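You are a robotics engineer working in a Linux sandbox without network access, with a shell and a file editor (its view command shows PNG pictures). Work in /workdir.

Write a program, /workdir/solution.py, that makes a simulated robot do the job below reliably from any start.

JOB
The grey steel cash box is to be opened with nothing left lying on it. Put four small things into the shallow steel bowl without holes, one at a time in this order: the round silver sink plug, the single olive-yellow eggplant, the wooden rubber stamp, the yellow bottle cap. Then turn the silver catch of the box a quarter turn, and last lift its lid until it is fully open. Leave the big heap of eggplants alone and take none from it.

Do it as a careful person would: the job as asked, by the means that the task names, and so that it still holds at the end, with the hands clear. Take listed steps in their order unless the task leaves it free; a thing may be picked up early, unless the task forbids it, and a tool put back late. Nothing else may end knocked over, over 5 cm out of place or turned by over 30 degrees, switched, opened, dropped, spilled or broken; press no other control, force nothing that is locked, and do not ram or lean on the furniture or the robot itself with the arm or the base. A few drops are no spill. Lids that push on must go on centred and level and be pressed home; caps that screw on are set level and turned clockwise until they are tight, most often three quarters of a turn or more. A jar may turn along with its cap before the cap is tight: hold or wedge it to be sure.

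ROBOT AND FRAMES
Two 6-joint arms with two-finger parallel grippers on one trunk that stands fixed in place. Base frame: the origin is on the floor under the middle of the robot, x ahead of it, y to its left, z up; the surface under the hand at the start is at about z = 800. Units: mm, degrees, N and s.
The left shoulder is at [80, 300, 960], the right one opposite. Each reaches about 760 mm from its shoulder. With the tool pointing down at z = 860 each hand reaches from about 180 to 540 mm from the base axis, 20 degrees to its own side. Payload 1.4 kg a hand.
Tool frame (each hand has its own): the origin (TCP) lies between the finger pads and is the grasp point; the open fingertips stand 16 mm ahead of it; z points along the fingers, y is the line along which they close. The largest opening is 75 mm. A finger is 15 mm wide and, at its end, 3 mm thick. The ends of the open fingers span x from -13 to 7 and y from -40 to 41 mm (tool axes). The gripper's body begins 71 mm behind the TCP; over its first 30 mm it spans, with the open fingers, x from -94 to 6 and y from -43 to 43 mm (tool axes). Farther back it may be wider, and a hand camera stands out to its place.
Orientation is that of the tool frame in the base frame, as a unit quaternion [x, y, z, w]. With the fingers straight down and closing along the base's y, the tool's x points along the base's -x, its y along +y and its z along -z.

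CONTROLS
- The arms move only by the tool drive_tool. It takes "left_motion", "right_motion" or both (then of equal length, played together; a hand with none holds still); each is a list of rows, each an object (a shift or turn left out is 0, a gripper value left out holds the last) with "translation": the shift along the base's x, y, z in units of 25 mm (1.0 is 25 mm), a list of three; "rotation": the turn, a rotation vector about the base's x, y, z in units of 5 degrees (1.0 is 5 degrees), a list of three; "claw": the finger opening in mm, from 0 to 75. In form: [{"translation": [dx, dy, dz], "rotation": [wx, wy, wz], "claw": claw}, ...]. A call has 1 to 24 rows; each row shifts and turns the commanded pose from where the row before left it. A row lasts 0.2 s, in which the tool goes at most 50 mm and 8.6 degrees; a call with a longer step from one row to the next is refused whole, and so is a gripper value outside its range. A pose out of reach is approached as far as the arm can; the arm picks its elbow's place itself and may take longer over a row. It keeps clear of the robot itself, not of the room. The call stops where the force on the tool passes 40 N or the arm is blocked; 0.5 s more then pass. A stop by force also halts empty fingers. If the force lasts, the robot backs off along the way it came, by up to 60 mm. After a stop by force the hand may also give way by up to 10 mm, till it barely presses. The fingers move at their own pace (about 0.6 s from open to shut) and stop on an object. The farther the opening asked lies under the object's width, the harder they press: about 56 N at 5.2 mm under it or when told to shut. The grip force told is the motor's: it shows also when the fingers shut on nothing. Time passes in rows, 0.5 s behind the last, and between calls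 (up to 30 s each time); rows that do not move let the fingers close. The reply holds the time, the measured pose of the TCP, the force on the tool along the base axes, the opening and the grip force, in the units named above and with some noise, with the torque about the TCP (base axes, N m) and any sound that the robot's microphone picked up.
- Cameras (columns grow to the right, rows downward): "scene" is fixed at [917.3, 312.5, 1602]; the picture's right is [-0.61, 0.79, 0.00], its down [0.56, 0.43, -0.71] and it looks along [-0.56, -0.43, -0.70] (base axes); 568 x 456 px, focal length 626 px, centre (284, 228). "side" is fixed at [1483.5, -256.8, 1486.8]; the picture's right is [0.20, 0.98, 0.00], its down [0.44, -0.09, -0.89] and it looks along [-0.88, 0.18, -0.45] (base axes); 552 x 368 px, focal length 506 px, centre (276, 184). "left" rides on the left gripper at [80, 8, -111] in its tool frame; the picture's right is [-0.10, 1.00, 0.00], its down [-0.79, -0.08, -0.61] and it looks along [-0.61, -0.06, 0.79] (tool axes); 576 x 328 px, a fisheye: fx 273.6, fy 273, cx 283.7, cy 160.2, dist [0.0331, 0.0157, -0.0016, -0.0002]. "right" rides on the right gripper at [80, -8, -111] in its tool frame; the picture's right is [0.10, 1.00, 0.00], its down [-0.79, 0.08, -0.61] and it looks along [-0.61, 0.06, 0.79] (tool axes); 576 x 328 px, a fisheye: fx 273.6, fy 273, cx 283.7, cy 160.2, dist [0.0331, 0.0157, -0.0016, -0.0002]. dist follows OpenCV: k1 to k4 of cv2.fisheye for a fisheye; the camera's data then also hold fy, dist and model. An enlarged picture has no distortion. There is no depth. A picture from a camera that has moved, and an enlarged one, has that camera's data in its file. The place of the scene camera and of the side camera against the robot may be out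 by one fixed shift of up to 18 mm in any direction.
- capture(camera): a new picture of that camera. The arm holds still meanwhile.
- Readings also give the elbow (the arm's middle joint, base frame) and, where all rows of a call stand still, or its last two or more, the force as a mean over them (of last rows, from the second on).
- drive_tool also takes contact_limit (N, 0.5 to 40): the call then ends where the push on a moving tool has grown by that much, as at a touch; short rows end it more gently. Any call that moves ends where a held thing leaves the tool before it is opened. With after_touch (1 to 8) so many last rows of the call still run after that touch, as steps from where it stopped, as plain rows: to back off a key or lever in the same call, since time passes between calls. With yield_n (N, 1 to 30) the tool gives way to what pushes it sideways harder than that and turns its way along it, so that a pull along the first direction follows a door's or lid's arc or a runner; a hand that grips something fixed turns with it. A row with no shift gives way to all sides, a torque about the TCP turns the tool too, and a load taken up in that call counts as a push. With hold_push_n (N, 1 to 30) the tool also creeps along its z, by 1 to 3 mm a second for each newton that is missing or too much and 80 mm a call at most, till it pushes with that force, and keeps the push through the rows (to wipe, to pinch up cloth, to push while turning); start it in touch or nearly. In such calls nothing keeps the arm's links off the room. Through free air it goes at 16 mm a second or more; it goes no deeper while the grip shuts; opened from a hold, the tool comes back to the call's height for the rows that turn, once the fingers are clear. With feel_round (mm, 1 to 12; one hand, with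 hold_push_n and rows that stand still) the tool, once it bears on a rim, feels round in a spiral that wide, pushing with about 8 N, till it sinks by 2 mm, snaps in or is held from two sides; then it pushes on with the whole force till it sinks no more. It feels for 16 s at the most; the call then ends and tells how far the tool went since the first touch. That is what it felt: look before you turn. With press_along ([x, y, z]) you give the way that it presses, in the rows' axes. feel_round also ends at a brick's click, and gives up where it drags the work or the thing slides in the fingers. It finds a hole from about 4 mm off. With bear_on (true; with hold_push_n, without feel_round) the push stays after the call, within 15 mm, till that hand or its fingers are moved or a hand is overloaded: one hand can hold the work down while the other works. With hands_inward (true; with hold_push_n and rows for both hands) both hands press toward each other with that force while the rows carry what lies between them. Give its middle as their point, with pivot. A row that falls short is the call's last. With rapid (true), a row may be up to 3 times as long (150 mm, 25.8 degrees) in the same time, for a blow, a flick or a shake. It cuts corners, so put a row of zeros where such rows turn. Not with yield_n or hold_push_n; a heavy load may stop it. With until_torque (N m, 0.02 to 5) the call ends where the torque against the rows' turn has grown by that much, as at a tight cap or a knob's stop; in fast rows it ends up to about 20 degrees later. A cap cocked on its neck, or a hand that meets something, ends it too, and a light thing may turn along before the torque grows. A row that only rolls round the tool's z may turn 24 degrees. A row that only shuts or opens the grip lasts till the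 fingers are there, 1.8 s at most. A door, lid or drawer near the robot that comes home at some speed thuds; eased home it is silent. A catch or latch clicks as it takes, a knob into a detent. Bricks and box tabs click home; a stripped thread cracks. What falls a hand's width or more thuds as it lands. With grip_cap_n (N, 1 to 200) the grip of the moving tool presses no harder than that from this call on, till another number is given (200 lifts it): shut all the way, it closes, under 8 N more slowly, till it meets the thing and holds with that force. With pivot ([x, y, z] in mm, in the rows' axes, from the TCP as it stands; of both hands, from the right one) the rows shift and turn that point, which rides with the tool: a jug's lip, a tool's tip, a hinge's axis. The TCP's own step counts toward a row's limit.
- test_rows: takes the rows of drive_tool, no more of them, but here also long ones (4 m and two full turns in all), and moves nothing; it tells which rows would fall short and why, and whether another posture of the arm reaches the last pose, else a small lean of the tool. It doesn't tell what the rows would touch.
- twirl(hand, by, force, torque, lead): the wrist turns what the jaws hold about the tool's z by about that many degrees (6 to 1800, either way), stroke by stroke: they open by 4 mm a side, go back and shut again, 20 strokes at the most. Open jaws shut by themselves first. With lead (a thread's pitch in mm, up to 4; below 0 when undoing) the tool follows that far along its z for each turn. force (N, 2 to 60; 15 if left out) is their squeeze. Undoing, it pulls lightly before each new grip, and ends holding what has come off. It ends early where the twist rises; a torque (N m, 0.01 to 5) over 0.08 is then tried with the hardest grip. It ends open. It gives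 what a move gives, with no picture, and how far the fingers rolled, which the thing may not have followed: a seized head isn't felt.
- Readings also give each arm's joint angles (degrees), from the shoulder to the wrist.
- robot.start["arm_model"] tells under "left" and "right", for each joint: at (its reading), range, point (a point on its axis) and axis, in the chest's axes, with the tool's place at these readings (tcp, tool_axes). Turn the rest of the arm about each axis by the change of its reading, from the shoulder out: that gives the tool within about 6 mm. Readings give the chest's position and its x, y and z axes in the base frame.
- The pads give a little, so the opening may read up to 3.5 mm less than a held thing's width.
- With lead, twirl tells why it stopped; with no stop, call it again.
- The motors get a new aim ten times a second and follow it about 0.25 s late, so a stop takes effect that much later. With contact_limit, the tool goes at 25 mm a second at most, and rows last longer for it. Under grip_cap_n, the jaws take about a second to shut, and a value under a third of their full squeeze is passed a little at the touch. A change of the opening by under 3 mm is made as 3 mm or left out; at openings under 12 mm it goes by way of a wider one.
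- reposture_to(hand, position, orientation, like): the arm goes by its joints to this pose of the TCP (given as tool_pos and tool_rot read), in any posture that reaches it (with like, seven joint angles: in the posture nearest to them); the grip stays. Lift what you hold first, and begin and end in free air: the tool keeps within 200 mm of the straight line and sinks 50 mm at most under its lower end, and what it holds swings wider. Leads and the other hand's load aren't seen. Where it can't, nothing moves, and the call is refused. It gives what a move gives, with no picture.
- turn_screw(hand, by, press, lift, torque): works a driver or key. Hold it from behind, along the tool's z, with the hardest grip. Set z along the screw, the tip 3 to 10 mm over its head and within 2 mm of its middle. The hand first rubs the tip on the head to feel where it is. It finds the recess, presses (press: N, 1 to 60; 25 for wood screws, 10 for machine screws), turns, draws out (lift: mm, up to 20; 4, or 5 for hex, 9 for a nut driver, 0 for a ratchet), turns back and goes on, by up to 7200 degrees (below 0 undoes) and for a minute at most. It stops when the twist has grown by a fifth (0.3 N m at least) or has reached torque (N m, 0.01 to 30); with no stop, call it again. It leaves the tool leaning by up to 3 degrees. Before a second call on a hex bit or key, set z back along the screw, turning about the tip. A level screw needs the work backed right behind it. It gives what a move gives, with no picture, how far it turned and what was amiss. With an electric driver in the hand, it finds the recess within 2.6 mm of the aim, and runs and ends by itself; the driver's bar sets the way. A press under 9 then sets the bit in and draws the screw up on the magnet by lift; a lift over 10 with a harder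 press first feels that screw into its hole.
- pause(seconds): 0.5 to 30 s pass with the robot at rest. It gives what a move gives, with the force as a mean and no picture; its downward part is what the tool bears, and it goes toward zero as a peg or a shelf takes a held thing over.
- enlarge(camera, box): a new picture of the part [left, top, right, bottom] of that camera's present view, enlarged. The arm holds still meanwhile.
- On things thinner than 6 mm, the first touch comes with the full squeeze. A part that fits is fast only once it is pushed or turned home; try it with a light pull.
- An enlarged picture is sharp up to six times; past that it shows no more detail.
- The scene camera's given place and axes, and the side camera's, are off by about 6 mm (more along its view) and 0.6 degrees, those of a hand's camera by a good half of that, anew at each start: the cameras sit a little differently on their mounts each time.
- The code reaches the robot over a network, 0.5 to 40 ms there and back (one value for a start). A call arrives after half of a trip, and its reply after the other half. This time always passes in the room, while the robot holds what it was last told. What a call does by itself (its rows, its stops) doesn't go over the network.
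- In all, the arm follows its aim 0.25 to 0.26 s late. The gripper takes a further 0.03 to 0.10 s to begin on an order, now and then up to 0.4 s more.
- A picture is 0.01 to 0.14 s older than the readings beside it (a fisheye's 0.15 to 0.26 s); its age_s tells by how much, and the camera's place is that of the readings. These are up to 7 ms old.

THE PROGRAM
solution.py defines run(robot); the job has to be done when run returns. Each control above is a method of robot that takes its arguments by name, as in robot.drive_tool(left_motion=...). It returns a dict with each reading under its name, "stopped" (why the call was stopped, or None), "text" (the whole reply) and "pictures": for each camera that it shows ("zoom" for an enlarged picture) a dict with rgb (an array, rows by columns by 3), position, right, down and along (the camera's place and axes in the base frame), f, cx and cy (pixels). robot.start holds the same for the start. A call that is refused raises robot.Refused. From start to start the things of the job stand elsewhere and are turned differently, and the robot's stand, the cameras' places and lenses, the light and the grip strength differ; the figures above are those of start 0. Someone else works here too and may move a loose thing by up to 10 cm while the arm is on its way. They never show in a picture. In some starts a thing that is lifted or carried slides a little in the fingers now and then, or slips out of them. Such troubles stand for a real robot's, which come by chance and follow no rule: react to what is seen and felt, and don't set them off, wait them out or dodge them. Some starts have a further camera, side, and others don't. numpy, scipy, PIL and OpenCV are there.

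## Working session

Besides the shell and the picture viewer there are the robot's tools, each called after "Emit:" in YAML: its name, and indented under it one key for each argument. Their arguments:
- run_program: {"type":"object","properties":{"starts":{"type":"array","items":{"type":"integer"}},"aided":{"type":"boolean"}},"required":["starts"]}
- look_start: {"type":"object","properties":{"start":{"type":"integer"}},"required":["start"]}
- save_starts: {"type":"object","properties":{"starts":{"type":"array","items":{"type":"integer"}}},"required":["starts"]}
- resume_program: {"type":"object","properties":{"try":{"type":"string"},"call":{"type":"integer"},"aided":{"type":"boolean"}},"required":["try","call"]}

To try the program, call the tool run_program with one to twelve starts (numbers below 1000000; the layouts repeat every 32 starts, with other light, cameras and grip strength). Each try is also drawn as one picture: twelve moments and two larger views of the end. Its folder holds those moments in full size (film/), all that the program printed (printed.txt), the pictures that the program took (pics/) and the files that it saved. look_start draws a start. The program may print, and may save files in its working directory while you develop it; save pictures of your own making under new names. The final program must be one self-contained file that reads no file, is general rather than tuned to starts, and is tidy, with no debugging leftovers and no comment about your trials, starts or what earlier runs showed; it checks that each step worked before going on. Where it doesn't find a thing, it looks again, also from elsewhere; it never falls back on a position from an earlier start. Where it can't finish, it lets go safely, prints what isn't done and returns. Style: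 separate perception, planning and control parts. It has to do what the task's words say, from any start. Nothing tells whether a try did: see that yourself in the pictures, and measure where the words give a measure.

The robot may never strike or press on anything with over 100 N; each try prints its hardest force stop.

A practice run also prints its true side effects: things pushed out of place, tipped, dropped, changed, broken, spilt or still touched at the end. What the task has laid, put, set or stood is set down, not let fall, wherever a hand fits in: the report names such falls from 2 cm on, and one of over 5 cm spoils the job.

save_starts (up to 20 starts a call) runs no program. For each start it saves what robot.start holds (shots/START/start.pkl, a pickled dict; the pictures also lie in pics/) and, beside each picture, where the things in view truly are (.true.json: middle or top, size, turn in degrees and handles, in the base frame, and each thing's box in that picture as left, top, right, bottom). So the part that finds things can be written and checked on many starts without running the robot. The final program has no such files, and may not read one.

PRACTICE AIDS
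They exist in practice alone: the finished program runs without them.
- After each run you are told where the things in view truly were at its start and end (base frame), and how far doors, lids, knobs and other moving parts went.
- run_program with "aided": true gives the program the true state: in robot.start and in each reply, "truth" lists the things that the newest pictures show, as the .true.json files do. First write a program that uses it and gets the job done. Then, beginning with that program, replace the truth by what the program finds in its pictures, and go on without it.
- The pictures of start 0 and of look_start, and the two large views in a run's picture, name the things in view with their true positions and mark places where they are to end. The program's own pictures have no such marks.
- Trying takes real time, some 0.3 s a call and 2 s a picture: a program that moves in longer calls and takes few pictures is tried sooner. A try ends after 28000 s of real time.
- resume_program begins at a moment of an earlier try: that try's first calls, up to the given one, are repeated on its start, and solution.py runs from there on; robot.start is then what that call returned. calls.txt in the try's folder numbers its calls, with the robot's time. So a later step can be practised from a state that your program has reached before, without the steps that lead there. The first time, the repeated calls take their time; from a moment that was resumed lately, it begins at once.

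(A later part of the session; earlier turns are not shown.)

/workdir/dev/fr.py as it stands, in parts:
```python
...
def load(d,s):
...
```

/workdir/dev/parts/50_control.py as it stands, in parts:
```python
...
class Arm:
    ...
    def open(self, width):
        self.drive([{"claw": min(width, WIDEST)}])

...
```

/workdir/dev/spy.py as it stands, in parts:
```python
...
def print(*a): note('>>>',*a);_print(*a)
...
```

Emit:
run_program:
  starts: [1016,1017,1018,1019,1020,1021,1022,1023,1024,1025,1026,1027]
  aided: true

```text
start 1016: the program ran to its end; ended at 367 s after 186 calls; force stops 0; side effects: none; picture: runs/019_start1016/film.png
truly, at the start (base frame, mm): plug middle [497.0, 32.0, 880.0], turned -90.0 degrees; scale bowl middle [560.0, -206.0, 822.0], turned 81.0 degrees; eggplant middle [487.0, 146.0, 894.0], turned -121.0 degrees; rubber stamp middle [555.0, 102.0, 906.0], turned -120.0 degrees; lid middle [442.0, 96.0, 873.0], turned -90.0 degrees; cash box catch middle [507.0, -18.0, 873.0], turned to 0.0 degrees (shut 0.0, open 90.0); cash box lid middle [489.0, 78.0, 865.0], turned to -0.0 degrees (shut 0.0, open 100.0); cash box middle [487.0, 74.0, 834.0], turned -120.0 degrees
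truly, at the end (base frame, mm): plug middle [549.0, -184.0, 817.0], turned -103.0 degrees; scale bowl middle [560.0, -207.0, 822.0], turned 80.0 degrees; eggplant middle [600.0, -194.0, 831.0], turned -157.0 degrees; rubber stamp middle [580.0, -238.0, 843.0], turned -149.0 degrees; lid middle [520.0, -238.0, 812.0], turned -106.0 degrees; cash box catch middle [497.0, -21.0, 873.0], turned to 90.0 degrees (shut 0.0, open 90.0); cash box lid middle [536.0, 159.0, 940.0], turned to 100.0 degrees (shut 0.0, open 100.0); dotted cloth middle [631.0, -702.0, 837.0], its own corners [[496.0, -572.0, 801.0], [511.0, -817.0, 801.0], [758.0, -837.0, 801.0], [758.0, -560.0, 801.0]], 55% lying open
truly, parts that move: cash box catch turns from 0 (shut) to 90 (open) degrees: 0 at the start, 0 to 90 on the way, 90 at the end; cash box lid turns from 0 (shut) to 100 (open) degrees: -0 at the start, -0 to 100 on the way, 100 at the end
The job is done.

start 1017: the program ran to its end; ended at 398 s after 204 calls; force stops 0; side effects: none; picture: runs/019_start1017/film.png
truly, at the start (base frame, mm): plug middle [447.0, 32.0, 880.0], turned -90.0 degrees; scale bowl middle [554.0, -174.0, 822.0], turned 99.0 degrees; eggplant middle [437.0, 146.0, 894.0], turned -121.0 degrees; rubber stamp middle [505.0, 102.0, 906.0], turned -120.0 degrees; lid middle [392.0, 96.0, 873.0], turned -90.0 degrees; cash box catch middle [457.0, -18.0, 873.0], turned to 0.0 degrees (shut 0.0, open 90.0); cash box lid middle [439.0, 78.0, 865.0], turned to -0.0 degrees (shut 0.0, open 100.0); cash box middle [437.0, 74.0, 834.0], turned -120.0 degrees; weathered board middle [798.0, -427.0, 808.0], turned -95.0 degrees; dotted cloth middle [581.0, -702.0, 837.0], its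 own corners [[446.0, -572.0, 801.0], [461.0, -817.0, 801.0], [708.0, -837.0, 801.0], [708.0, -560.0, 801.0]], 55% lying open
truly, at the end (base frame, mm): plug middle [541.0, -149.0, 817.0], turned -128.0 degrees; scale bowl middle [554.0, -174.0, 822.0], turned 98.0 degrees; eggplant middle [595.0, -165.0, 831.0], turned -157.0 degrees; rubber stamp middle [566.0, -203.0, 843.0], turned -167.0 degrees; lid middle [507.0, -198.0, 813.0], turned -127.0 degrees; cash box catch middle [447.0, -20.0, 873.0], turned to 90.0 degrees (shut 0.0, open 90.0); cash box lid middle [487.0, 159.0, 940.0], turned to 100.0 degrees (shut 0.0, open 100.0); dotted cloth middle [581.0, -702.0, 837.0], its own corners [[446.0, -572.0, 801.0], [461.0, -817.0, 801.0], [708.0, -837.0, 801.0], [708.0, -560.0, 801.0]], 55% lying open
truly, parts that move: cash box catch turns from 0 (shut) to 90 (open) degrees: 0 at the start, 0 to 90 on the way, 90 at the end; cash box lid turns from 0 (shut) to 100 (open) degrees: -0 at the start, -0 to 100 on the way, 100 at the end
Trouble: the right arm stopped short: stopped in row 8 (right hand): the held thing left the tool; the commanded pose is now the measured one.
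The job is done.

start 1018: the program ran to its end; ended at 349 s after 181 calls; force stops 0; side effects: none; picture: runs/019_start1018/film.png
truly, at the start (base frame, mm): plug middle [447.0, 32.0, 880.0], turned -90.0 degrees; scale bowl middle [535.0, -210.0, 822.0], turned 125.0 degrees; eggplant middle [437.0, 146.0, 894.0], turned -121.0 degrees; rubber stamp middle [505.0, 102.0, 906.0], turned -120.0 degrees; lid middle [392.0, 96.0, 873.0], turned -90.0 degrees; cash box catch middle [457.0, -18.0, 873.0], turned to 0.0 degrees (shut 0.0, open 90.0); cash box lid middle [439.0, 78.0, 865.0], turned to -0.0 degrees (shut 0.0, open 100.0); cash box middle [437.0, 74.0, 834.0], turned -120.0 degrees; weathered board middle [798.0, -427.0, 808.0], turned -95.0 degrees; dotted cloth middle [581.0, -702.0, 837.0], its own corners [[446.0, -572.0, 801.0], [461.0, -817.0, 801.0], [708.0, -837.0, 801.0], [708.0, -560.0, 801.0]], 55% lying open
truly, at the end (base frame, mm): plug middle [526.0, -185.0, 817.0], turned -105.0 degrees; scale bowl middle [536.0, -212.0, 822.0], turned 124.0 degrees; eggplant middle [580.0, -196.0, 831.0], turned -160.0 degrees; rubber stamp middle [546.0, -243.0, 843.0], turned -151.0 degrees; lid middle [493.0, -233.0, 810.0], turned -134.0 degrees; cash box catch middle [446.0, -21.0, 873.0], turned to 90.0 degrees (shut 0.0, open 90.0); cash box lid middle [486.0, 159.0, 940.0], turned to 100.0 degrees (shut 0.0, open 100.0); dotted cloth middle [581.0, -702.0, 837.0], its own corners [[446.0, -572.0, 801.0], [461.0, -817.0, 801.0], [708.0, -837.0, 801.0], [708.0, -560.0, 801.0]], 55% lying open
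truly, parts that move: cash box catch turns from 0 (shut) to 90 (open) degrees: 0 at the start, 0 to 90 on the way, 90 at the end; cash box lid turns from 0 (shut) to 100 (open) degrees: -0 at the start, -0 to 100 on the way, 100 at the end
The job is done.

start 1019: the program ran to its end; ended at 355 s after 177 calls; force stops 0; side effects: none; picture: runs/019_start1019/film.png
truly, at the start (base frame, mm): plug middle [397.0, -18.0, 880.0], turned -90.0 degrees; scale bowl middle [526.0, -223.0, 822.0], turned 10.0 degrees; eggplant middle [387.0, 96.0, 894.0], turned -121.0 degrees; rubber stamp middle [455.0, 52.0, 906.0], turned -120.0 degrees; lid middle [342.0, 46.0, 873.0], turned -90.0 degrees; cash box catch middle [407.0, -68.0, 873.0], turned to 0.0 degrees (shut 0.0, open 90.0); cash box lid middle [389.0, 28.0, 865.0], turned to -0.0 degrees (shut 0.0, open 100.0); cash box middle [387.0, 24.0, 834.0], turned -120.0 degrees; weathered board middle [748.0, -477.0, 808.0], turned -95.0 degrees; clear bag middle [808.0, 189.0, 854.0], its own corners [[663.0, 210.0, 856.0], [692.0, 102.0, 857.0], [951.0, 168.0, 854.0], [922.0, 273.0, 838.0]], 99% lying open; clear bag middle [810.0, 150.0, 860.0], its own corners [[705.0, 242.0, 854.0], [668.0, 144.0, 858.0], [919.0, 61.0, 864.0], [948.0, 167.0, 861.0]], 95% lying open; cardboard box middle [816.0, 153.0, 868.0], turned -90.0 degrees
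truly, at the end (base frame, mm): plug middle [511.0, -200.0, 817.0], turned -106.0 degrees; scale bowl middle [524.0, -225.0, 822.0], turned 11.0 degrees; eggplant middle [564.0, -214.0, 831.0], turned -164.0 degrees; rubber stamp middle [524.0, -254.0, 843.0], turned -151.0 degrees; lid middle [470.0, -238.0, 814.0], turned -148.0 degrees; cash box catch middle [398.0, -70.0, 873.0], turned to 90.0 degrees (shut 0.0, open 90.0); cash box lid middle [438.0, 110.0, 940.0], turned to 100.0 degrees (shut 0.0, open 100.0); dotted cloth middle [531.0, -752.0, 837.0], its own corners [[396.0, -622.0, 801.0], [411.0, -867.0, 801.0], [658.0, -887.0, 801.0], [658.0, -610.0, 801.0]], 55% lying open
truly, parts that move: cash box catch turns from 0 (shut) to 90 (open) degrees: 0 at the start, 0 to 90 on the way, 90 at the end; cash box lid turns from 0 (shut) to 100 (open) degrees: -0 at the start, -0 to 100 on the way, 100 at the end
The job is done.

start 1020: the program ran to its end; ended at 355 s after 183 calls; force stops 0; side effects: none; picture: runs/019_start1020/film.png
truly, at the start (base frame, mm): plug middle [447.0, -18.0, 880.0], turned -90.0 degrees; scale bowl middle [472.0, -258.0, 822.0], turned -171.0 degrees; eggplant middle [437.0, 96.0, 894.0], turned -121.0 degrees; rubber stamp middle [505.0, 52.0, 906.0], turned -120.0 degrees; lid middle [392.0, 46.0, 873.0], turned -90.0 degrees; cash box catch middle [457.0, -68.0, 873.0], turned to 0.0 degrees (shut 0.0, open 90.0); cash box lid middle [439.0, 28.0, 865.0], turned to -0.0 degrees (shut 0.0, open 100.0); cash box middle [437.0, 24.0, 834.0], turned -120.0 degrees; weathered board middle [798.0, -477.0, 808.0], turned -95.0 degrees
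truly, at the end (base frame, mm): plug middle [459.0, -230.0, 817.0], turned -119.0 degrees; scale bowl middle [471.0, -260.0, 822.0], turned -170.0 degrees; eggplant middle [511.0, -250.0, 831.0], turned -160.0 degrees; rubber stamp middle [486.0, -290.0, 843.0], turned -170.0 degrees; lid middle [426.0, -283.0, 812.0], turned -126.0 degrees; cash box catch middle [452.0, -70.0, 873.0], turned to 90.0 degrees (shut 0.0, open 90.0); cash box lid middle [488.0, 111.0, 940.0], turned to 100.0 degrees (shut 0.0, open 100.0); dotted cloth middle [581.0, -752.0, 837.0], its own corners [[446.0, -622.0, 801.0], [461.0, -867.0, 801.0], [708.0, -887.0, 801.0], [708.0, -610.0, 801.0]], 55% lying open
truly, parts that move: cash box catch turns from 0 (shut) to 90 (open) degrees: 0 at the start, 0 to 90 on the way, 90 at the end; cash box lid turns from 0 (shut) to 100 (open) degrees: -0 at the start, -0 to 100 on the way, 100 at the end
The job is done.

start 1021: the program ran to its end; ended at 353 s after 178 calls; force stops 0; side effects: none; picture: runs/019_start1021/film.png
truly, at the start (base frame, mm): plug middle [447.0, -18.0, 880.0], turned -90.0 degrees; scale bowl middle [572.0, -239.0, 822.0], turned -113.0 degrees; eggplant middle [437.0, 96.0, 894.0], turned -121.0 degrees; rubber stamp middle [505.0, 52.0, 906.0], turned -120.0 degrees; lid middle [392.0, 46.0, 873.0], turned -90.0 degrees; cash box catch middle [457.0, -68.0, 873.0], turned to 0.0 degrees (shut 0.0, open 90.0); cash box lid middle [439.0, 28.0, 865.0], turned to -0.0 degrees (shut 0.0, open 100.0); cash box middle [437.0, 24.0, 834.0], turned -120.0 degrees; weathered board middle [798.0, -477.0, 808.0], turned -95.0 degrees
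truly, at the end (base frame, mm): plug middle [562.0, -214.0, 817.0], turned -121.0 degrees; scale bowl middle [572.0, -239.0, 822.0], turned -113.0 degrees; eggplant middle [614.0, -232.0, 831.0], turned -161.0 degrees; rubber stamp middle [578.0, -273.0, 843.0], turned -152.0 degrees; lid middle [526.0, -262.0, 813.0], turned -152.0 degrees; cash box catch middle [450.0, -71.0, 873.0], turned to 90.0 degrees (shut 0.0, open 90.0); cash box lid middle [487.0, 110.0, 940.0], turned to 100.0 degrees (shut 0.0, open 100.0); dotted cloth middle [581.0, -752.0, 837.0], its own corners [[446.0, -622.0, 801.0], [461.0, -867.0, 801.0], [708.0, -887.0, 801.0], [708.0, -610.0, 801.0]], 55% lying open
truly, parts that move: cash box catch turns from 0 (shut) to 90 (open) degrees: 0 at the start, 0 to 90 on the way, 90 at the end; cash box lid turns from 0 (shut) to 100 (open) degrees: -0 at the start, -0 to 100 on the way, 100 at the end
The job is done.

start 1022: the program ran to its end; ended at 356 s after 183 calls; force stops 0; side effects: none; picture: runs/019_start1022/film.png
truly, at the start (base frame, mm): plug middle [497.0, 32.0, 880.0], turned -90.0 degrees; scale bowl middle [590.0, -216.0, 822.0], turned 12.0 degrees; eggplant middle [487.0, 146.0, 894.0], turned -121.0 degrees; rubber stamp middle [555.0, 102.0, 906.0], turned -120.0 degrees; lid middle [442.0, 96.0, 873.0], turned -90.0 degrees; cash box catch middle [507.0, -18.0, 873.0], turned to 0.0 degrees (shut 0.0, open 90.0); cash box lid middle [489.0, 78.0, 865.0], turned to -0.0 degrees (shut 0.0, open 100.0); cash box middle [487.0, 74.0, 834.0], turned -120.0 degrees
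truly, at the end (base frame, mm): plug middle [579.0, -193.0, 817.0], turned -103.0 degrees; scale bowl middle [590.0, -217.0, 822.0], turned 12.0 degrees; eggplant middle [652.0, -232.0, 825.0], turned -143.0 degrees; rubber stamp middle [601.0, -248.0, 843.0], turned -149.0 degrees; lid middle [543.0, -240.0, 813.0], turned -127.0 degrees; cash box catch middle [496.0, -19.0, 873.0], turned to 90.0 degrees (shut 0.0, open 90.0); cash box lid middle [537.0, 160.0, 940.0], turned to 100.0 degrees (shut 0.0, open 100.0); dotted cloth middle [631.0, -702.0, 837.0], its own corners [[496.0, -572.0, 801.0], [511.0, -817.0, 801.0], [758.0, -837.0, 801.0], [758.0, -560.0, 801.0]], 55% lying open
truly, parts that move: cash box catch turns from 0 (shut) to 90 (open) degrees: 0 at the start, 0 to 90 on the way, 90 at the end; cash box lid turns from 0 (shut) to 100 (open) degrees: -0 at the start, -0 to 100 on the way, 100 at the end
The job is done.

start 1023: the program ran to its end; ended at 379 s after 196 calls; force stops 0; side effects: none; picture: runs/019_start1023/film.png
truly, at the start (base frame, mm): plug middle [447.0, -18.0, 880.0], turned -90.0 degrees; scale bowl middle [484.0, -230.0, 822.0], turned 100.0 degrees; eggplant middle [437.0, 96.0, 894.0], turned -121.0 degrees; rubber stamp middle [505.0, 52.0, 906.0], turned -120.0 degrees; lid middle [392.0, 46.0, 873.0], turned -90.0 degrees; cash box catch middle [457.0, -68.0, 873.0], turned to 0.0 degrees (shut 0.0, open 90.0); cash box lid middle [439.0, 28.0, 865.0], turned to -0.0 degrees (shut 0.0, open 100.0); cash box middle [437.0, 24.0, 834.0], turned -120.0 degrees; weathered board middle [798.0, -477.0, 808.0], turned -95.0 degrees
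truly, at the end (base frame, mm): plug middle [471.0, -208.0, 817.0], turned -119.0 degrees; scale bowl middle [483.0, -232.0, 822.0], turned 102.0 degrees; eggplant middle [526.0, -221.0, 831.0], turned -157.0 degrees; rubber stamp middle [497.0, -268.0, 843.0], turned -167.0 degrees; lid middle [436.0, -256.0, 813.0], turned -126.0 degrees; cash box catch middle [449.0, -71.0, 873.0], turned to 90.0 degrees (shut 0.0, open 90.0); cash box lid middle [487.0, 109.0, 940.0], turned to 100.0 degrees (shut 0.0, open 100.0); dotted cloth middle [581.0, -752.0, 837.0], its own corners [[446.0, -622.0, 801.0], [461.0, -867.0, 801.0], [708.0, -887.0, 801.0], [708.0, -610.0, 801.0]], 55% lying open
truly, parts that move: cash box catch turns from 0 (shut) to 90 (open) degrees: 0 at the start, 0 to 90 on the way, 90 at the end; cash box lid turns from 0 (shut) to 100 (open) degrees: -0 at the start, -0 to 100 on the way, 100 at the end
Trouble: the plug is not seen where it was.
The job is done.

start 1024: the program ran to its end; ended at 321 s after 166 calls; force stops 0; side effects: none; picture: runs/019_start1024/film.png
truly, at the start (base frame, mm): plug middle [447.0, 32.0, 880.0], turned -90.0 degrees; scale bowl middle [503.0, -208.0, 822.0], turned -152.0 degrees; eggplant middle [437.0, 146.0, 894.0], turned -121.0 degrees; rubber stamp middle [505.0, 102.0, 906.0], turned -120.0 degrees; lid middle [392.0, 96.0, 873.0], turned -90.0 degrees; cash box catch middle [457.0, -18.0, 873.0], turned to 0.0 degrees (shut 0.0, open 90.0); cash box lid middle [439.0, 78.0, 865.0], turned to -0.0 degrees (shut 0.0, open 100.0); cash box middle [437.0, 74.0, 834.0], turned -120.0 degrees; weathered board middle [798.0, -427.0, 808.0], turned -95.0 degrees;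 dotted cloth middle [581.0, -702.0, 837.0], its own corners [[446.0, -572.0, 801.0], [461.0, -817.0, 801.0], [708.0, -837.0, 801.0], [708.0, -560.0, 801.0]], 55% lying open
truly, at the end (base frame, mm): plug middle [492.0, -187.0, 817.0], turned -134.0 degrees; scale bowl middle [503.0, -212.0, 822.0], turned -152.0 degrees; eggplant middle [565.0, -219.0, 822.0], turned -158.0 degrees; rubber stamp middle [525.0, -243.0, 843.0], turned -150.0 degrees; lid middle [463.0, -243.0, 812.0], turned -127.0 degrees; cash box catch middle [447.0, -21.0, 873.0], turned to 90.0 degrees (shut 0.0, open 90.0); cash box lid middle [487.0, 159.0, 940.0], turned to 100.0 degrees (shut 0.0, open 100.0); dotted cloth middle [581.0, -702.0, 837.0], its own corners [[446.0, -572.0, 801.0], [461.0, -817.0, 801.0], [708.0, -837.0, 801.0], [708.0, -560.0, 801.0]], 55% lying open
truly, parts that move: cash box catch turns from 0 (shut) to 90 (open) degrees: 0 at the start, 0 to 90 on the way, 90 at the end; cash box lid turns from 0 (shut) to 100 (open) degrees: -0 at the start, -0 to 100 on the way, 100 at the end
The job is done.

start 1025: the program ran to its end; ended at 367 s after 190 calls; force stops 0; side effects: none; picture: runs/019_start1025/film.png
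truly, at the start (base frame, mm): plug middle [461.0, -22.0, 880.0], turned -1.0 degrees; scale bowl middle [575.0, -255.0, 822.0], turned -145.0 degrees; eggplant middle [487.0, 96.0, 894.0], turned -121.0 degrees; rubber stamp middle [555.0, 52.0, 906.0], turned -120.0 degrees; lid middle [442.0, 46.0, 873.0], turned -90.0 degrees; cash box catch middle [507.0, -68.0, 873.0], turned to 0.0 degrees (shut 0.0, open 90.0); cash box lid middle [489.0, 28.0, 865.0], turned to -0.0 degrees (shut 0.0, open 100.0); cash box middle [487.0, 24.0, 834.0], turned -120.0 degrees
truly, at the end (base frame, mm): plug middle [560.0, -226.0, 819.0], turned -31.0 degrees; scale bowl middle [575.0, -255.0, 822.0], turned -145.0 degrees; eggplant middle [613.0, -246.0, 831.0], turned -159.0 degrees; rubber stamp middle [584.0, -284.0, 843.0], turned -166.0 degrees; lid middle [527.0, -275.0, 813.0], turned -127.0 degrees; cash box catch middle [497.0, -71.0, 873.0], turned to 90.0 degrees (shut 0.0, open 90.0); cash box lid middle [536.0, 109.0, 940.0], turned to 100.0 degrees (shut 0.0, open 100.0)
truly, parts that move: cash box catch turns from 0 (shut) to 90 (open) degrees: 0 at the start, 0 to 90 on the way, 90 at the end; cash box lid turns from 0 (shut) to 100 (open) degrees: -0 at the start, -0 to 100 on the way, 100 at the end
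The job is done.

start 1026: the program ran to its end; ended at 340 s after 172 calls; force stops 0; side effects: none; picture: runs/019_start1026/film.png
truly, at the start (base frame, mm): plug middle [497.0, 32.0, 880.0], turned -90.0 degrees; scale bowl middle [565.0, -188.0, 822.0], turned 8.0 degrees; eggplant middle [487.0, 146.0, 894.0], turned -121.0 degrees; rubber stamp middle [555.0, 102.0, 906.0], turned -120.0 degrees; lid middle [442.0, 96.0, 873.0], turned -90.0 degrees; cash box catch middle [507.0, -18.0, 873.0], turned to 0.0 degrees (shut 0.0, open 90.0); cash box lid middle [489.0, 78.0, 865.0], turned to -0.0 degrees (shut 0.0, open 100.0); cash box middle [487.0, 74.0, 834.0], turned -120.0 degrees
truly, at the end (base frame, mm): plug middle [554.0, -164.0, 817.0], turned -130.0 degrees; scale bowl middle [565.0, -189.0, 822.0], turned 8.0 degrees; eggplant middle [603.0, -181.0, 831.0], turned -156.0 degrees; rubber stamp middle [571.0, -226.0, 843.0], turned -167.0 degrees; lid middle [518.0, -213.0, 813.0], turned -123.0 degrees; cash box catch middle [496.0, -18.0, 873.0], turned to 90.0 degrees (shut 0.0, open 90.0); cash box lid middle [537.0, 161.0, 940.0], turned to 100.0 degrees (shut 0.0, open 100.0); dotted cloth middle [631.0, -702.0, 837.0], its own corners [[496.0, -572.0, 801.0], [511.0, -817.0, 801.0], [758.0, -837.0, 801.0], [758.0, -560.0, 801.0]], 55% lying open
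truly, parts that move: cash box catch turns from 0 (shut) to 90 (open) degrees: 0 at the start, 0 to 90 on the way, 90 at the end; cash box lid turns from 0 (shut) to 100 (open) degrees: -0 at the start, -0 to 100 on the way, 100 at the end
The job is done.

start 1027: the program ran to its end; ended at 365 s after 189 calls; force stops 0; side effects: none; picture: runs/019_start1027/film.png
truly, at the start (base frame, mm): plug middle [497.0, -18.0, 880.0], turned -90.0 degrees; scale bowl middle [520.0, -232.0, 822.0], turned -89.0 degrees; eggplant middle [487.0, 96.0, 894.0], turned -121.0 degrees; rubber stamp middle [555.0, 52.0, 906.0], turned -120.0 degrees; lid middle [442.0, 46.0, 873.0], turned -90.0 degrees; cash box catch middle [507.0, -68.0, 873.0], turned to 0.0 degrees (shut 0.0, open 90.0); cash box lid middle [489.0, 28.0, 865.0], turned to -0.0 degrees (shut 0.0, open 100.0); cash box middle [487.0, 24.0, 834.0], turned -120.0 degrees
truly, at the end (base frame, mm): plug middle [508.0, -209.0, 817.0], turned -100.0 degrees; scale bowl middle [519.0, -233.0, 822.0], turned -88.0 degrees; eggplant middle [581.0, -241.0, 825.0], turned -153.0 degrees; rubber stamp middle [526.0, -268.0, 843.0], turned -147.0 degrees; lid middle [471.0, -256.0, 813.0], turned -144.0 degrees; cash box catch middle [497.0, -71.0, 873.0], turned to 90.0 degrees (shut 0.0, open 90.0); cash box lid middle [536.0, 109.0, 940.0], turned to 100.0 degrees (shut 0.0, open 100.0)
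truly, parts that move: cash box catch turns from 0 (shut) to 90 (open) degrees: 0 at the start, 0 to 90 on the way, 90 at the end; cash box lid turns from 0 (shut) to 100 (open) degrees: -0 at the start, -0 to 100 on the way, 100 at the end
The job is done.
```

```bash
cd /workdir; c(){ cut -c1-150 | sed 's/  */ /g'; }; grep -B9 -A3 "stopped\]" runs/019_start1017/log.txt | c; echo; grep -B12 -A16 ">>> Trouble" runs/019_start1023/log.txt | grep -v "sight_box\|calib" | c; echo; grep -m6 "plug" runs/019_start1025/log.txt | c; python -c "
import json,glob
for f in glob.glob('shots/1/pics/*scene.true.json'): print([ (t['name'],t['centre']) for t in json.load(open(f))['things'] if t['name']=='plug'])"
```

```text
[22 t31] check_things right plug
 sight_box v12 [432.2 21.6 942.8] sd[1.2 1.7 1.2 0.4 0.4 0.4] => [-0.5 0.7 -0.3 -0. -0.1 -0.1] 97/110
 fit_thing v12 stamp [496.9 102.6 867. ] (4, 4, 1.50) => [496. 100.9 867.6] yaw 59.6 up 1.00 s 0.62
 fit_thing v12 cap [383.5 96.8 867. ] (4, 4, 1.50) => [383.2 96.7 866.6] yaw 1.5 up 1.00 s 0.61
 fit_thing v12 plug [438.5 32.5 867. ] (4, 4, 1.50) => [438.2 32.3 865.6] yaw -3.5 up 1.00 s 0.88
 <= check_things [-0.7 -1. -0.4]
 open right 45.1 [433.3 22.8 940.9] F [-2.8 -1.1 -0.4]
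 settle right [435.7 28.3 894.6] err [-0.4 -0.1 -1.7] F [0.3 0.4 1.2]
 grip right 19.6 16.6 [434.4 29.2 892.8]
 [stopped] 31 stopped in row 8 (right hand): the held thing left the tool; the commanded pose is now the measured one
>>> Trouble: the right arm stopped short: stopped in row 8 (right hand): the held thing left the tool; the commanded pose is now the measured one.
[32 t47] give_back right
 open right 16.1 [434. 28.6 918. ] F [ 1.1 -0.2 0.2]

[20 t27] grasp plug [ 483.1 -231.8 800. ]
 <= grasp [442.6 -20.2 895.4] lean 15 cost 20
[20 t27] pick right plug [442.6 -20.2 895.4] lean 15 cost 20
 [truth] plug [447. -18. 880.] -> [420. -5. 880.] tilt 0
[21 t31] check_things right plug
 fit_thing v12 stamp [503.8 51.1 867. ] (4, 4, 1.50) => [501.9 48.8 868.4] yaw 59.3 up 1.00 s 0.62
 fit_thing v12 cap [390.9 45.2 867. ] (4, 4, 1.50) => [390.6 44.6 866.6] yaw 1.9 up 1.00 s 0.64
 fit_thing v12 eggplant [435.2 97.9 867. ] (4, 4, 1.50) => [434.9 96.9 867.5] yaw 3.6 up 1.00 s 0.82
 fit_thing v12 plug [445.7 -19. 867. ] (4, 4, 1.50) => [439.6 -24.1 867.2] yaw -1.7 up 1.00 s 0.29
>>> Trouble: the plug is not seen where it was.
[23 t32] give_back right
 open right 75.0 [436. -23. 944.1] F [-4.9 -3.8 -2.5]
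[25 t35] survey
 fit_box v13 [438.4 28.4 800. ] => [438.4 28.4 800. ] yaw -120.0 up 1.00 s 0.82
 fit_bowl v14 [ 483.1 -231.8 800. ] => [ 482.8 -232.1 801.9] yaw -0.0 up 1.00 s 0.70
 fit_thing v13 stamp [503.8 51.1 867. ] => [503.8 51.3 867. ] yaw 61.3 up 1.00 s 0.72
 fit_thing v13 cap [390.9 45.2 867. ] => [390.9 45.3 867. ] yaw 1.1 up 1.00 s 0.88
 fit_thing v13 eggplant [435.2 97.9 867. ] => [435.5 98.7 867. ] yaw 3.9 up 1.00 s 0.73
 fit_thing v13 plug [445.7 -19. 867. ] => [445.8 -19.2 867. ] yaw 1.8 up 1.00 s 0.28
 fit_thing v14 plug [445.7 -19. 867. ] => [450.5 -21.4 867. ] yaw -5.5 up 1.00 s 0.19
[29 t41] seek plug False
[30 t41] places_to_seek v15 [445.7 -19. 867. ]
 <= places_to_seek [[ 448. -18. 877.]
 [ 448. 102. 877.]
 [ 328. 18. 877.]
 [ 376. -234. 810.]

[13 t11] seek plug False
 find_thing v9 plug . [489.5 38. 800. ] 130 . => [460.2 -13.9 867. ] yaw -1.8 up 1.00 s 0.81
[14 t11] put_in_bowl plug
[21 t28] grasp plug [ 572.7 -248.9 800. ]
[21 t28] pick right plug [457.6 -15.8 895.4] lean 15 cost 15
[22 t32] check_things right plug
[('plug', [461.0, -22.0, 880.0])]
```

```bash
cd /workdir; cat dev/build.sh; wc -l dev/parts/*; cat dev/parts/10_geometry.py dev/parts/20_models.py
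```

```text
#!/bin/bash
# usage: build.sh [extra files...]
cd /workdir; cat dev/parts/[1-6]*.py "$@" > solution.py; python -c "import ast;ast.parse(open('solution.py').read())" && wc -l solution.py
  120 dev/parts/10_geometry.py
  285 dev/parts/20_models.py
  295 dev/parts/30_vision.py
  216 dev/parts/35_finding.py
  296 dev/parts/40_planning.py
  153 dev/parts/50_control.py
  386 dev/parts/60_job.py
 1751 total
"""Clears the cash box into the bowl, turns its catch and opens its lid.

Perception fits the outlines of known shapes to the pictures: a fixed camera tells where things
are, and each hand's camera, by the box that it sees, where that hand truly is. Planning picks
poses and ways that keep clear of the scene. Control drives the soft arms through them, and
surveys the table before each step, so that what was moved or has slipped is found again.
"""

import collections
import contextlib
import copy
import functools
import itertools
from dataclasses import dataclass, field

import cv2
import numpy as np
from scipy.spatial import ConvexHull
from scipy.spatial.transform import Rotation

# ======================================================================================
# Geometry. Lengths are in mm and angles in degrees; a pose is a 4 x 4 matrix.
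# ======================================================================================

UP = np.array([0.0, 0.0, 1.0])


def unit(v):
    v = np.asarray(v, float)
    return v / np.maximum(np.linalg.norm(v, axis=-1, keepdims=True), 1e-9)


def heading(yaw):
    return np.array([np.cos(np.radians(yaw)), np.sin(np.radians(yaw)), 0.0])


def bearing(v):
    return np.degrees(np.arctan2(v[1], v[0]))


def wrap(angle, period=360.0):
    return (angle + period / 2) % period - period / 2


def turn(rotvec):
    return Rotation.from_rotvec(rotvec, degrees=True).as_matrix()


def turn_between(start, end):
    """The rotation vector, in the base axes, that takes one pose's axes to the other's."""
    return Rotation.from_matrix(end[:3, :3] @ start[:3, :3].T).as_rotvec(degrees=True)


def pose(position=(0, 0, 0), axes=np.eye(3)):
    result = np.eye(4)
    result[:3, :3], result[:3, 3] = axes, position
    return result


def standing(position, yaw=0.0):
    return pose(position, turn(yaw * UP))


def upright(frame):
    return frame[2, 2] > 0.7


def inverse(frame):
    return pose(-frame[:3, 3] @ frame[:3, :3], frame[:3, :3].T)


def carry(frame, points):
    return np.asarray(points, float) @ frame[:3, :3].T + frame[:3, 3]


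def shifted(frame, shift):
    return pose(frame[:3, 3] + shift, frame[:3, :3])


def turned_about(frame, point, rotvec):
    axes = turn(rotvec)
    return pose(point - axes @ point, axes) @ frame


def blend(start, end, share):
    return pose(start[:3, 3] + share * (end[:3, 3] - start[:3, 3]),
                turn(share * turn_between(start, end)) @ start[:3, :3])


def tool_axes(yaw, lean, roll=0.0):
    """Fingers down, then leaned toward the heading `yaw`, then rolled about themselves."""
    return Rotation.from_euler("ZYZ", [yaw, 180 - lean, roll], degrees=True).as_matrix()


def spaced(start, end, step):
    """Points about `step` apart on a line, its two ends left out."""
    start, end = np.asarray(start, float), np.asarray(end, float)
    count = max(1, int(round(np.linalg.norm(end - start) / step)))
    return start + (np.arange(count)[:, None] + 0.5) / count * (end - start)


def ring(radius, height, count):
    angles = np.arange(count) * 2 * np.pi / count
    return np.stack([radius * np.cos(angles), radius * np.sin(angles), np.full(count, float(height))], 1)


def cuboid(low, high):
    return np.array(list(itertools.product(*zip(low, high))), float)


def placed(frame, parts):
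    return [carry(frame, part) for part in parts]


def read_tool(reply, side):
    return pose(reply[side + "_tool_pos"], Rotation.from_quat(reply[side + "_tool_rot"]).as_matrix())


class Trouble(Exception):
    """A step did not go as planned."""


# ======================================================================================
# Models of the things, each in a frame at the middle of its foot.
# ======================================================================================

TABLE_Z = 800.0

# The cash box: x points from the hinge to the front, where the tab and the catch are.
BOX_HALF = np.array([75.0, 100.0])
BOX_HEIGHT = 67.0
LID_THICKNESS = 4.0
TAB_END, TAB_HALF = 93.0, 25.0
HINGE = np.array([-77.0, 0.0, 63.0])
LID_OPEN = 100.0
CATCH_PIVOT = np.array([84.0, 63.0, 69.0])
WING_LOW, WING_HIGH = np.array([-15.0, -1.8, 3.0]), np.array([7.0, 1.8, 16.0])
TONGUE_LOW, TONGUE_HIGH = np.array([-29.0, -5.0, 0.0]), np.array([7.0, 5.0, 3.0])
CATCH_OPEN = 90.0

BOX_PARTS = [cuboid(np.r_[-BOX_HALF, 0], np.r_[BOX_HALF, HINGE[2]])]
LID_PARTS = [cuboid(np.r_[-BOX_HALF, HINGE[2]], np.r_[BOX_HALF, BOX_HEIGHT]),
             cuboid((BOX_HALF[0] - 2, -TAB_HALF, HINGE[2]), (TAB_END, TAB_HALF, BOX_HEIGHT))]
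CATCH_PARTS = [cuboid(WING_LOW, WING_HIGH), cuboid(TONGUE_LOW, TONGUE_HIGH)]

# The bowl: the height of its inner side over the distance from its middle.
BOWL_PROFILE = np.array([[0, 3.7], [58, 3.7], [65, 5], [71, 8], [78, 14.5], [97.5, 43]], float)
BOWL_RADIUS, BOWL_HEIGHT = BOWL_PROFILE[-1]
BOWL_PART = np.vstack([ring(radius, height, 36) for radius, height in BOWL_PROFILE[1:]])


def revolved(*profile):
    return np.vstack([ring(radius, height, 20) for radius, height in profile])


def ball(radius, height):
    angles = np.radians(np.arange(-75, 76, 25))
    return revolved(*zip(radius * np.cos(angles), height + radius * np.sin(angles)))


def block(half, bottom, top, bevel):
    low, high = np.r_[np.negative(half), bottom], np.r_[half, top]
    return np.vstack([cuboid(low + inset, high - inset) for inset in bevel * (1 - np.eye(3))])


@dataclass
class Hold:
    """Where a thing is held: the height on its axis, its width there, and how far past the TCP."""
    height: float
    width: float
    depth: float


@dataclass
class Shape:
    """A small thing: convex parts, colour, least score to count as seen, grip force (N), holds."""
    parts: list
    colour: tuple
    sure: float
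    force: float
    hold: Hold
    lying_hold: Hold = None
    lying_turns: tuple = ()
    yaws: tuple = (0,)
    stalks: tuple = ()

    def __post_init__(self):
        solids = [*self.parts, *self.stalks]
        self.points = np.vstack(solids)
        self.hulls = [np.unique(ConvexHull(solid).equations.round(2), axis=0) for solid in solids]

    @property
    def clear(self):
        """The score from which there is no need to look further."""
        return self.sure + 0.12

    def distance(self, points):
        return np.min([(points @ planes[:, :3].T + planes[:, 3]).max(1) for planes in self.hulls], 0)

    def hold_for(self, frame):
        return self.hold if upright(frame) else self.lying_hold

    def rests(self):
        """The poses in which it may rest over the origin: the upright ones, and those for each way to lie."""
        yield [standing((0, 0, 0), yaw) for yaw in self.yaws]
        for axes in map(turn, self.lying_turns):
            points = self.points @ axes.T
            lying = pose(-np.r_[points[:, :2].mean(0), points[:, 2].min()], axes)
            yield [standing((0, 0, 0), yaw) @ lying for yaw in range(0, 360, 15)]


# A colour is the range of log(red / green), of log(green / blue) and of the log of the
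# brightness, all taken against the table's colour.
ANY_COLOUR = ((-9, 9), (-9, 9), (-9, 9))
BOX_COLOUR = ((-0.05, 0.08), (-0.1, 0.03), (-0.65, -0.2))
SHAPES = {
    "plug": Shape(
        parts=[revolved((20, 0), (34, 5), (34, 6), (27, 8.5), (7, 10)), revolved((5.5, 10), (5.5, 18)),
               revolved((8, 17), (9.5, 19), (9.5, 24), (6, 27))],
        colour=((-0.9, 0.15), (-0.15, 0.25), (-1.3, 1)), sure=0.55, force=20.0, hold=Hold(22.0, 19.0, 7.0),
        lying_hold=Hold(5.5, 68.0, 3.0), lying_turns=((20, 0, 0), (138, 0, 0), (110, 0, 0))),
    "eggplant": Shape(
        parts=[ball(15.5, 16.5)], stalks=(revolved((2, 33), (2, 56)),),
        colour=((-0.18, 0.38), (0.3, 1.2), (-1.9, -0.25)), sure=0.36, force=6.0, hold=Hold(16.5, 31.0, 4.0)),
    "stamp": Shape(
        parts=[block((31, 14.5), 2, 19, 2), revolved((9, 19), (7, 34)), revolved((7, 34), (14, 55)), ball(15.5, 62)],
        colour=((0.08, 0.45), (0.2, 0.52), (-1.3, 0.05)), sure=0.42, force=18.0, hold=Hold(62.0, 31.0, 1.0),
        lying_hold=Hold(36.0, 19.0, 6.0), lying_turns=((90, 0, 0), (0, 110, 0)), yaws=tuple(range(0, 180, 15))),
    "cap": Shape(
        parts=[revolved((15.5, 0), (15.5, 12.5), (14.5, 13.5))],
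        colour=((0.05, 0.4), (0.5, 1.6), (-0.6, 0.5)), sure=0.3, force=7.0, hold=Hold(7.5, 31.0, 11.0)),
}
ORDER = list(SHAPES)


@dataclass
class Scene:
    """What is known of the room, in the base frame."""
    box: np.ndarray = None
    bowl: np.ndarray = None
    things: dict = field(default_factory=dict)
    catch_angle: float = 0.0
    lid_angle: float = 0.0

    def lid(self, angle=None):
        """The box's frame, swung with the lid about the hinge."""
        angle = self.lid_angle if angle is None else angle
        return self.box @ turned_about(np.eye(4), HINGE, [0, -angle, 0])

    def catch(self, angle=None):
        return self.box @ standing(CATCH_PIVOT, self.catch_angle if angle is None else angle)

    def from_bowl(self, points):
        return np.linalg.norm(np.asarray(points)[..., :2] - self.bowl[:2], axis=-1)

    def in_bowl(self, points):
        return self.from_bowl(points) < BOWL_RADIUS

    def floor(self, points):
        """The height of what lies under each point."""
        on_box = (np.abs(carry(inverse(self.box), points)[..., :2]) < BOX_HALF).all(-1)
        return TABLE_Z + np.where(on_box, BOX_HEIGHT, np.interp(self.from_bowl(points), *BOWL_PROFILE.T, right=0))

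    def bowl_holds(self, name):
        return name in self.things and self.in_bowl(carry(self.things[name], SHAPES[name].points.mean(0)))

    def move_bowl(self, place):
        """Gives the bowl a new place, and shifts what is in it along."""
        place = np.r_[place[:2], TABLE_Z]
        for name in list(filter(self.bowl_holds, self.things)):
            self.things[name] = shifted(self.things[name], place - self.bowl)
        self.bowl = place


# The hand, in the tool frame. A finger's y is counted outward from its pad.
FINGER_PARTS = [
    np.array([(7, 0, 15.5), (7, 3, 15.5), (-13, 0, 14), (-13, 3, 14),
              (7, 0, -12), (7, 7.3, -12), (-30, 0, -12), (-30, 3, -12)], float),
    np.array([(7, 0, -12), (7, 7.3, -12), (-30, 0, -12), (-30, 3, -12),
              (7, 0, -71), (7, 26, -55), (7, 26, -71), (-68, 0, -71), (-68, 12, -71)], float),
]
CAMERA_PLACE = np.array([80.0, -8.0, -111.0])
KNUCKLES = np.vstack([spaced((7, -60, -57), (7, 60, -57), 10), spaced((7, -55, -100), (7, 55, -100), 10)])
FINGERTIP = 15.5
WIDEST = 75.0


def finger_parts(opening):
    return [(part + [0, opening / 2, 0]) * [1, side, 1] for side in (-1, 1) for part in FINGER_PARTS]


def hand_points(opening):
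    """Points all over the fingers, the gripper's body and its camera."""
    points = []
    for part in finger_parts(opening):
        points += [part] + [spaced(a, b, 14) for a, b in itertools.combinations(part, 2)]
    points.append(np.array(list(itertools.product(np.linspace(-94, 6, 6), np.linspace(-43, 43, 5), (-71, -101)))))
    points += [ring(32, z, 8) + [-44, 0, 0] for z in (-125, -150, -175)]
    points += [CAMERA_PLACE + cuboid((-14, -14, -18), (20, 14, 8)), spaced(CAMERA_PLACE, (-15, 0, -150), 20)]
    return np.unique((np.vstack(points) / 1.5).round() * 1.5, axis=0)


# ======================================================================================
# Kinematics: the arm as it reads, and the correction to where its hand truly is.
# ======================================================================================

class Chain:
    """Forward and inverse kinematics of one arm."""

    ELBOW, LEAST_BEND = 2, 34.0     # With a straighter elbow the soft arm swings to and fro.

    def __init__(self, model, chest):
        self.joints = [i for i, (low, high) in enumerate(model["range"]) if high > low]
        self.home = np.array(model["at"])[self.joints]
        self.range = np.array(model["range"])[self.joints]
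        self.stops = self.range + [1.5, -1.5]
        self.range[self.ELBOW, 0] = self.LEAST_BEND
        self.points = np.array(model["point"])[self.joints] + chest
        self.axes = unit(np.array(model["axis"])[self.joints])
        axes = Rotation.from_matrix(np.array(model["tool_axes"]).T).as_matrix()
        self.tool = pose(np.array(model["tcp"]) + chest, axes)

    def links(self, q):
        """The tool's pose, and a point on each joint's axis and its direction."""
        frame, points, axes = np.eye(4), [], []
        for point, axis, swing in zip(self.points, self.axes, turn(self.axes * (q - self.home)[:, None])):
            points.append(carry(frame, point))
            axes.append(frame[:3, :3] @ axis)
            frame = frame @ pose(point - swing @ point, swing)
        return frame @ self.tool, np.array(points), np.array(axes)

    def forward(self, q):
        return self.links(q)[0]

    def jacobian(self, q):
        """The tool's pose, and its shift (mm) and turn (degrees) for one degree of each joint."""
        tool, points, axes = self.links(q)
        return tool, np.vstack([np.radians(np.cross(axes, tool[:3, 3] - points)).T, axes.T])

    def solve(self, goal, seed):
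        """Joint angles for a pose, whatever the joints' ranges; None if it is out of reach."""
        q, weight = np.array(seed, float), np.array([1, 1, 1, 3, 3, 3.0])
        for _ in range(25):
            tool, jacobian = self.jacobian(q)
            error = np.r_[goal[:3, 3] - tool[:3, 3], turn_between(tool, goal)] * weight
            if np.abs(error).max() < 0.05:
                return q
            jacobian = jacobian * weight[:, None]
            step = np.linalg.solve(jacobian.T @ jacobian + 0.01 * np.eye(6), jacobian.T @ error)
            q += step * min(1.0, 25 / np.abs(step).max())
        return None

    def margin(self, q):
        return min((q - self.range[:, 0]).min(), (self.range[:, 1] - q).min())


class Calibration:
    """Where the hand truly is for given joint readings.

    A Kalman filter learns an offset for each joint, a shift of the arm's foot and one of
    the tool from every sight of the box; what the last sight leaves over is kept as well.
    """

    PRIOR = np.array([1.5, 1.0, 1.0, 3.5, 3.5, 4.0, 18, 18, 5, 2, 2, 2])
    PLAY = np.array([0.8, 0.8, 0.8, 0.3, 0.3, 0.3])

    def __init__(self, chain):
        self.chain = chain
        self.forget()

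    def forget(self):
        self.sights = 0
        self.state = np.zeros(12)
        self.covariance = np.diag(self.PRIOR ** 2)
        self.rest = np.zeros(6)

    def hand(self, q):
        tool = shifted(self.chain.forward(q + self.state[:6]) @ pose(self.state[9:]), self.state[6:9])
        return shifted(turned_about(tool, tool[:3, 3], self.rest[3:]), self.rest[:3])

    def solve(self, goal, seed):
        goal = shifted(turned_about(goal, goal[:3, 3], -self.rest[3:]), -self.rest[:3] - self.state[6:9])
        q = self.chain.solve(goal @ pose(-self.state[9:]), seed + self.state[:6])
        return None if q is None else q - self.state[:6]

    def slopes(self, q):
        tool, jacobian = self.chain.jacobian(q + self.state[:6])
        return np.hstack([jacobian, np.eye(6)[:, :3], np.vstack([tool[:3, :3], np.zeros((3, 3))])])

    def doubt(self, q):
        """The covariance of the hand's pose (shift, then turn about the TCP)."""
        slopes = self.slopes(q)
        return slopes @ self.covariance @ slopes.T + np.diag(self.PLAY ** 2)

    def learn(self, q, seen, information):
        """Takes in a sight of the hand's pose, given with the inverse of its covariance."""
        self.rest = np.zeros(6)
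        hand, slopes = self.hand(q), self.slopes(q)
        error = np.r_[seen[:3, 3] - hand[:3, 3], turn_between(hand, seen)]
        weight = np.linalg.solve(np.eye(6) + information @ self.doubt(q), information)
        gain = self.covariance @ slopes.T @ weight
        self.state += gain @ error
        self.covariance -= gain @ slopes @ self.covariance
        self.rest = self.PLAY ** 2 * (weight @ error)
        self.sights += 1
```

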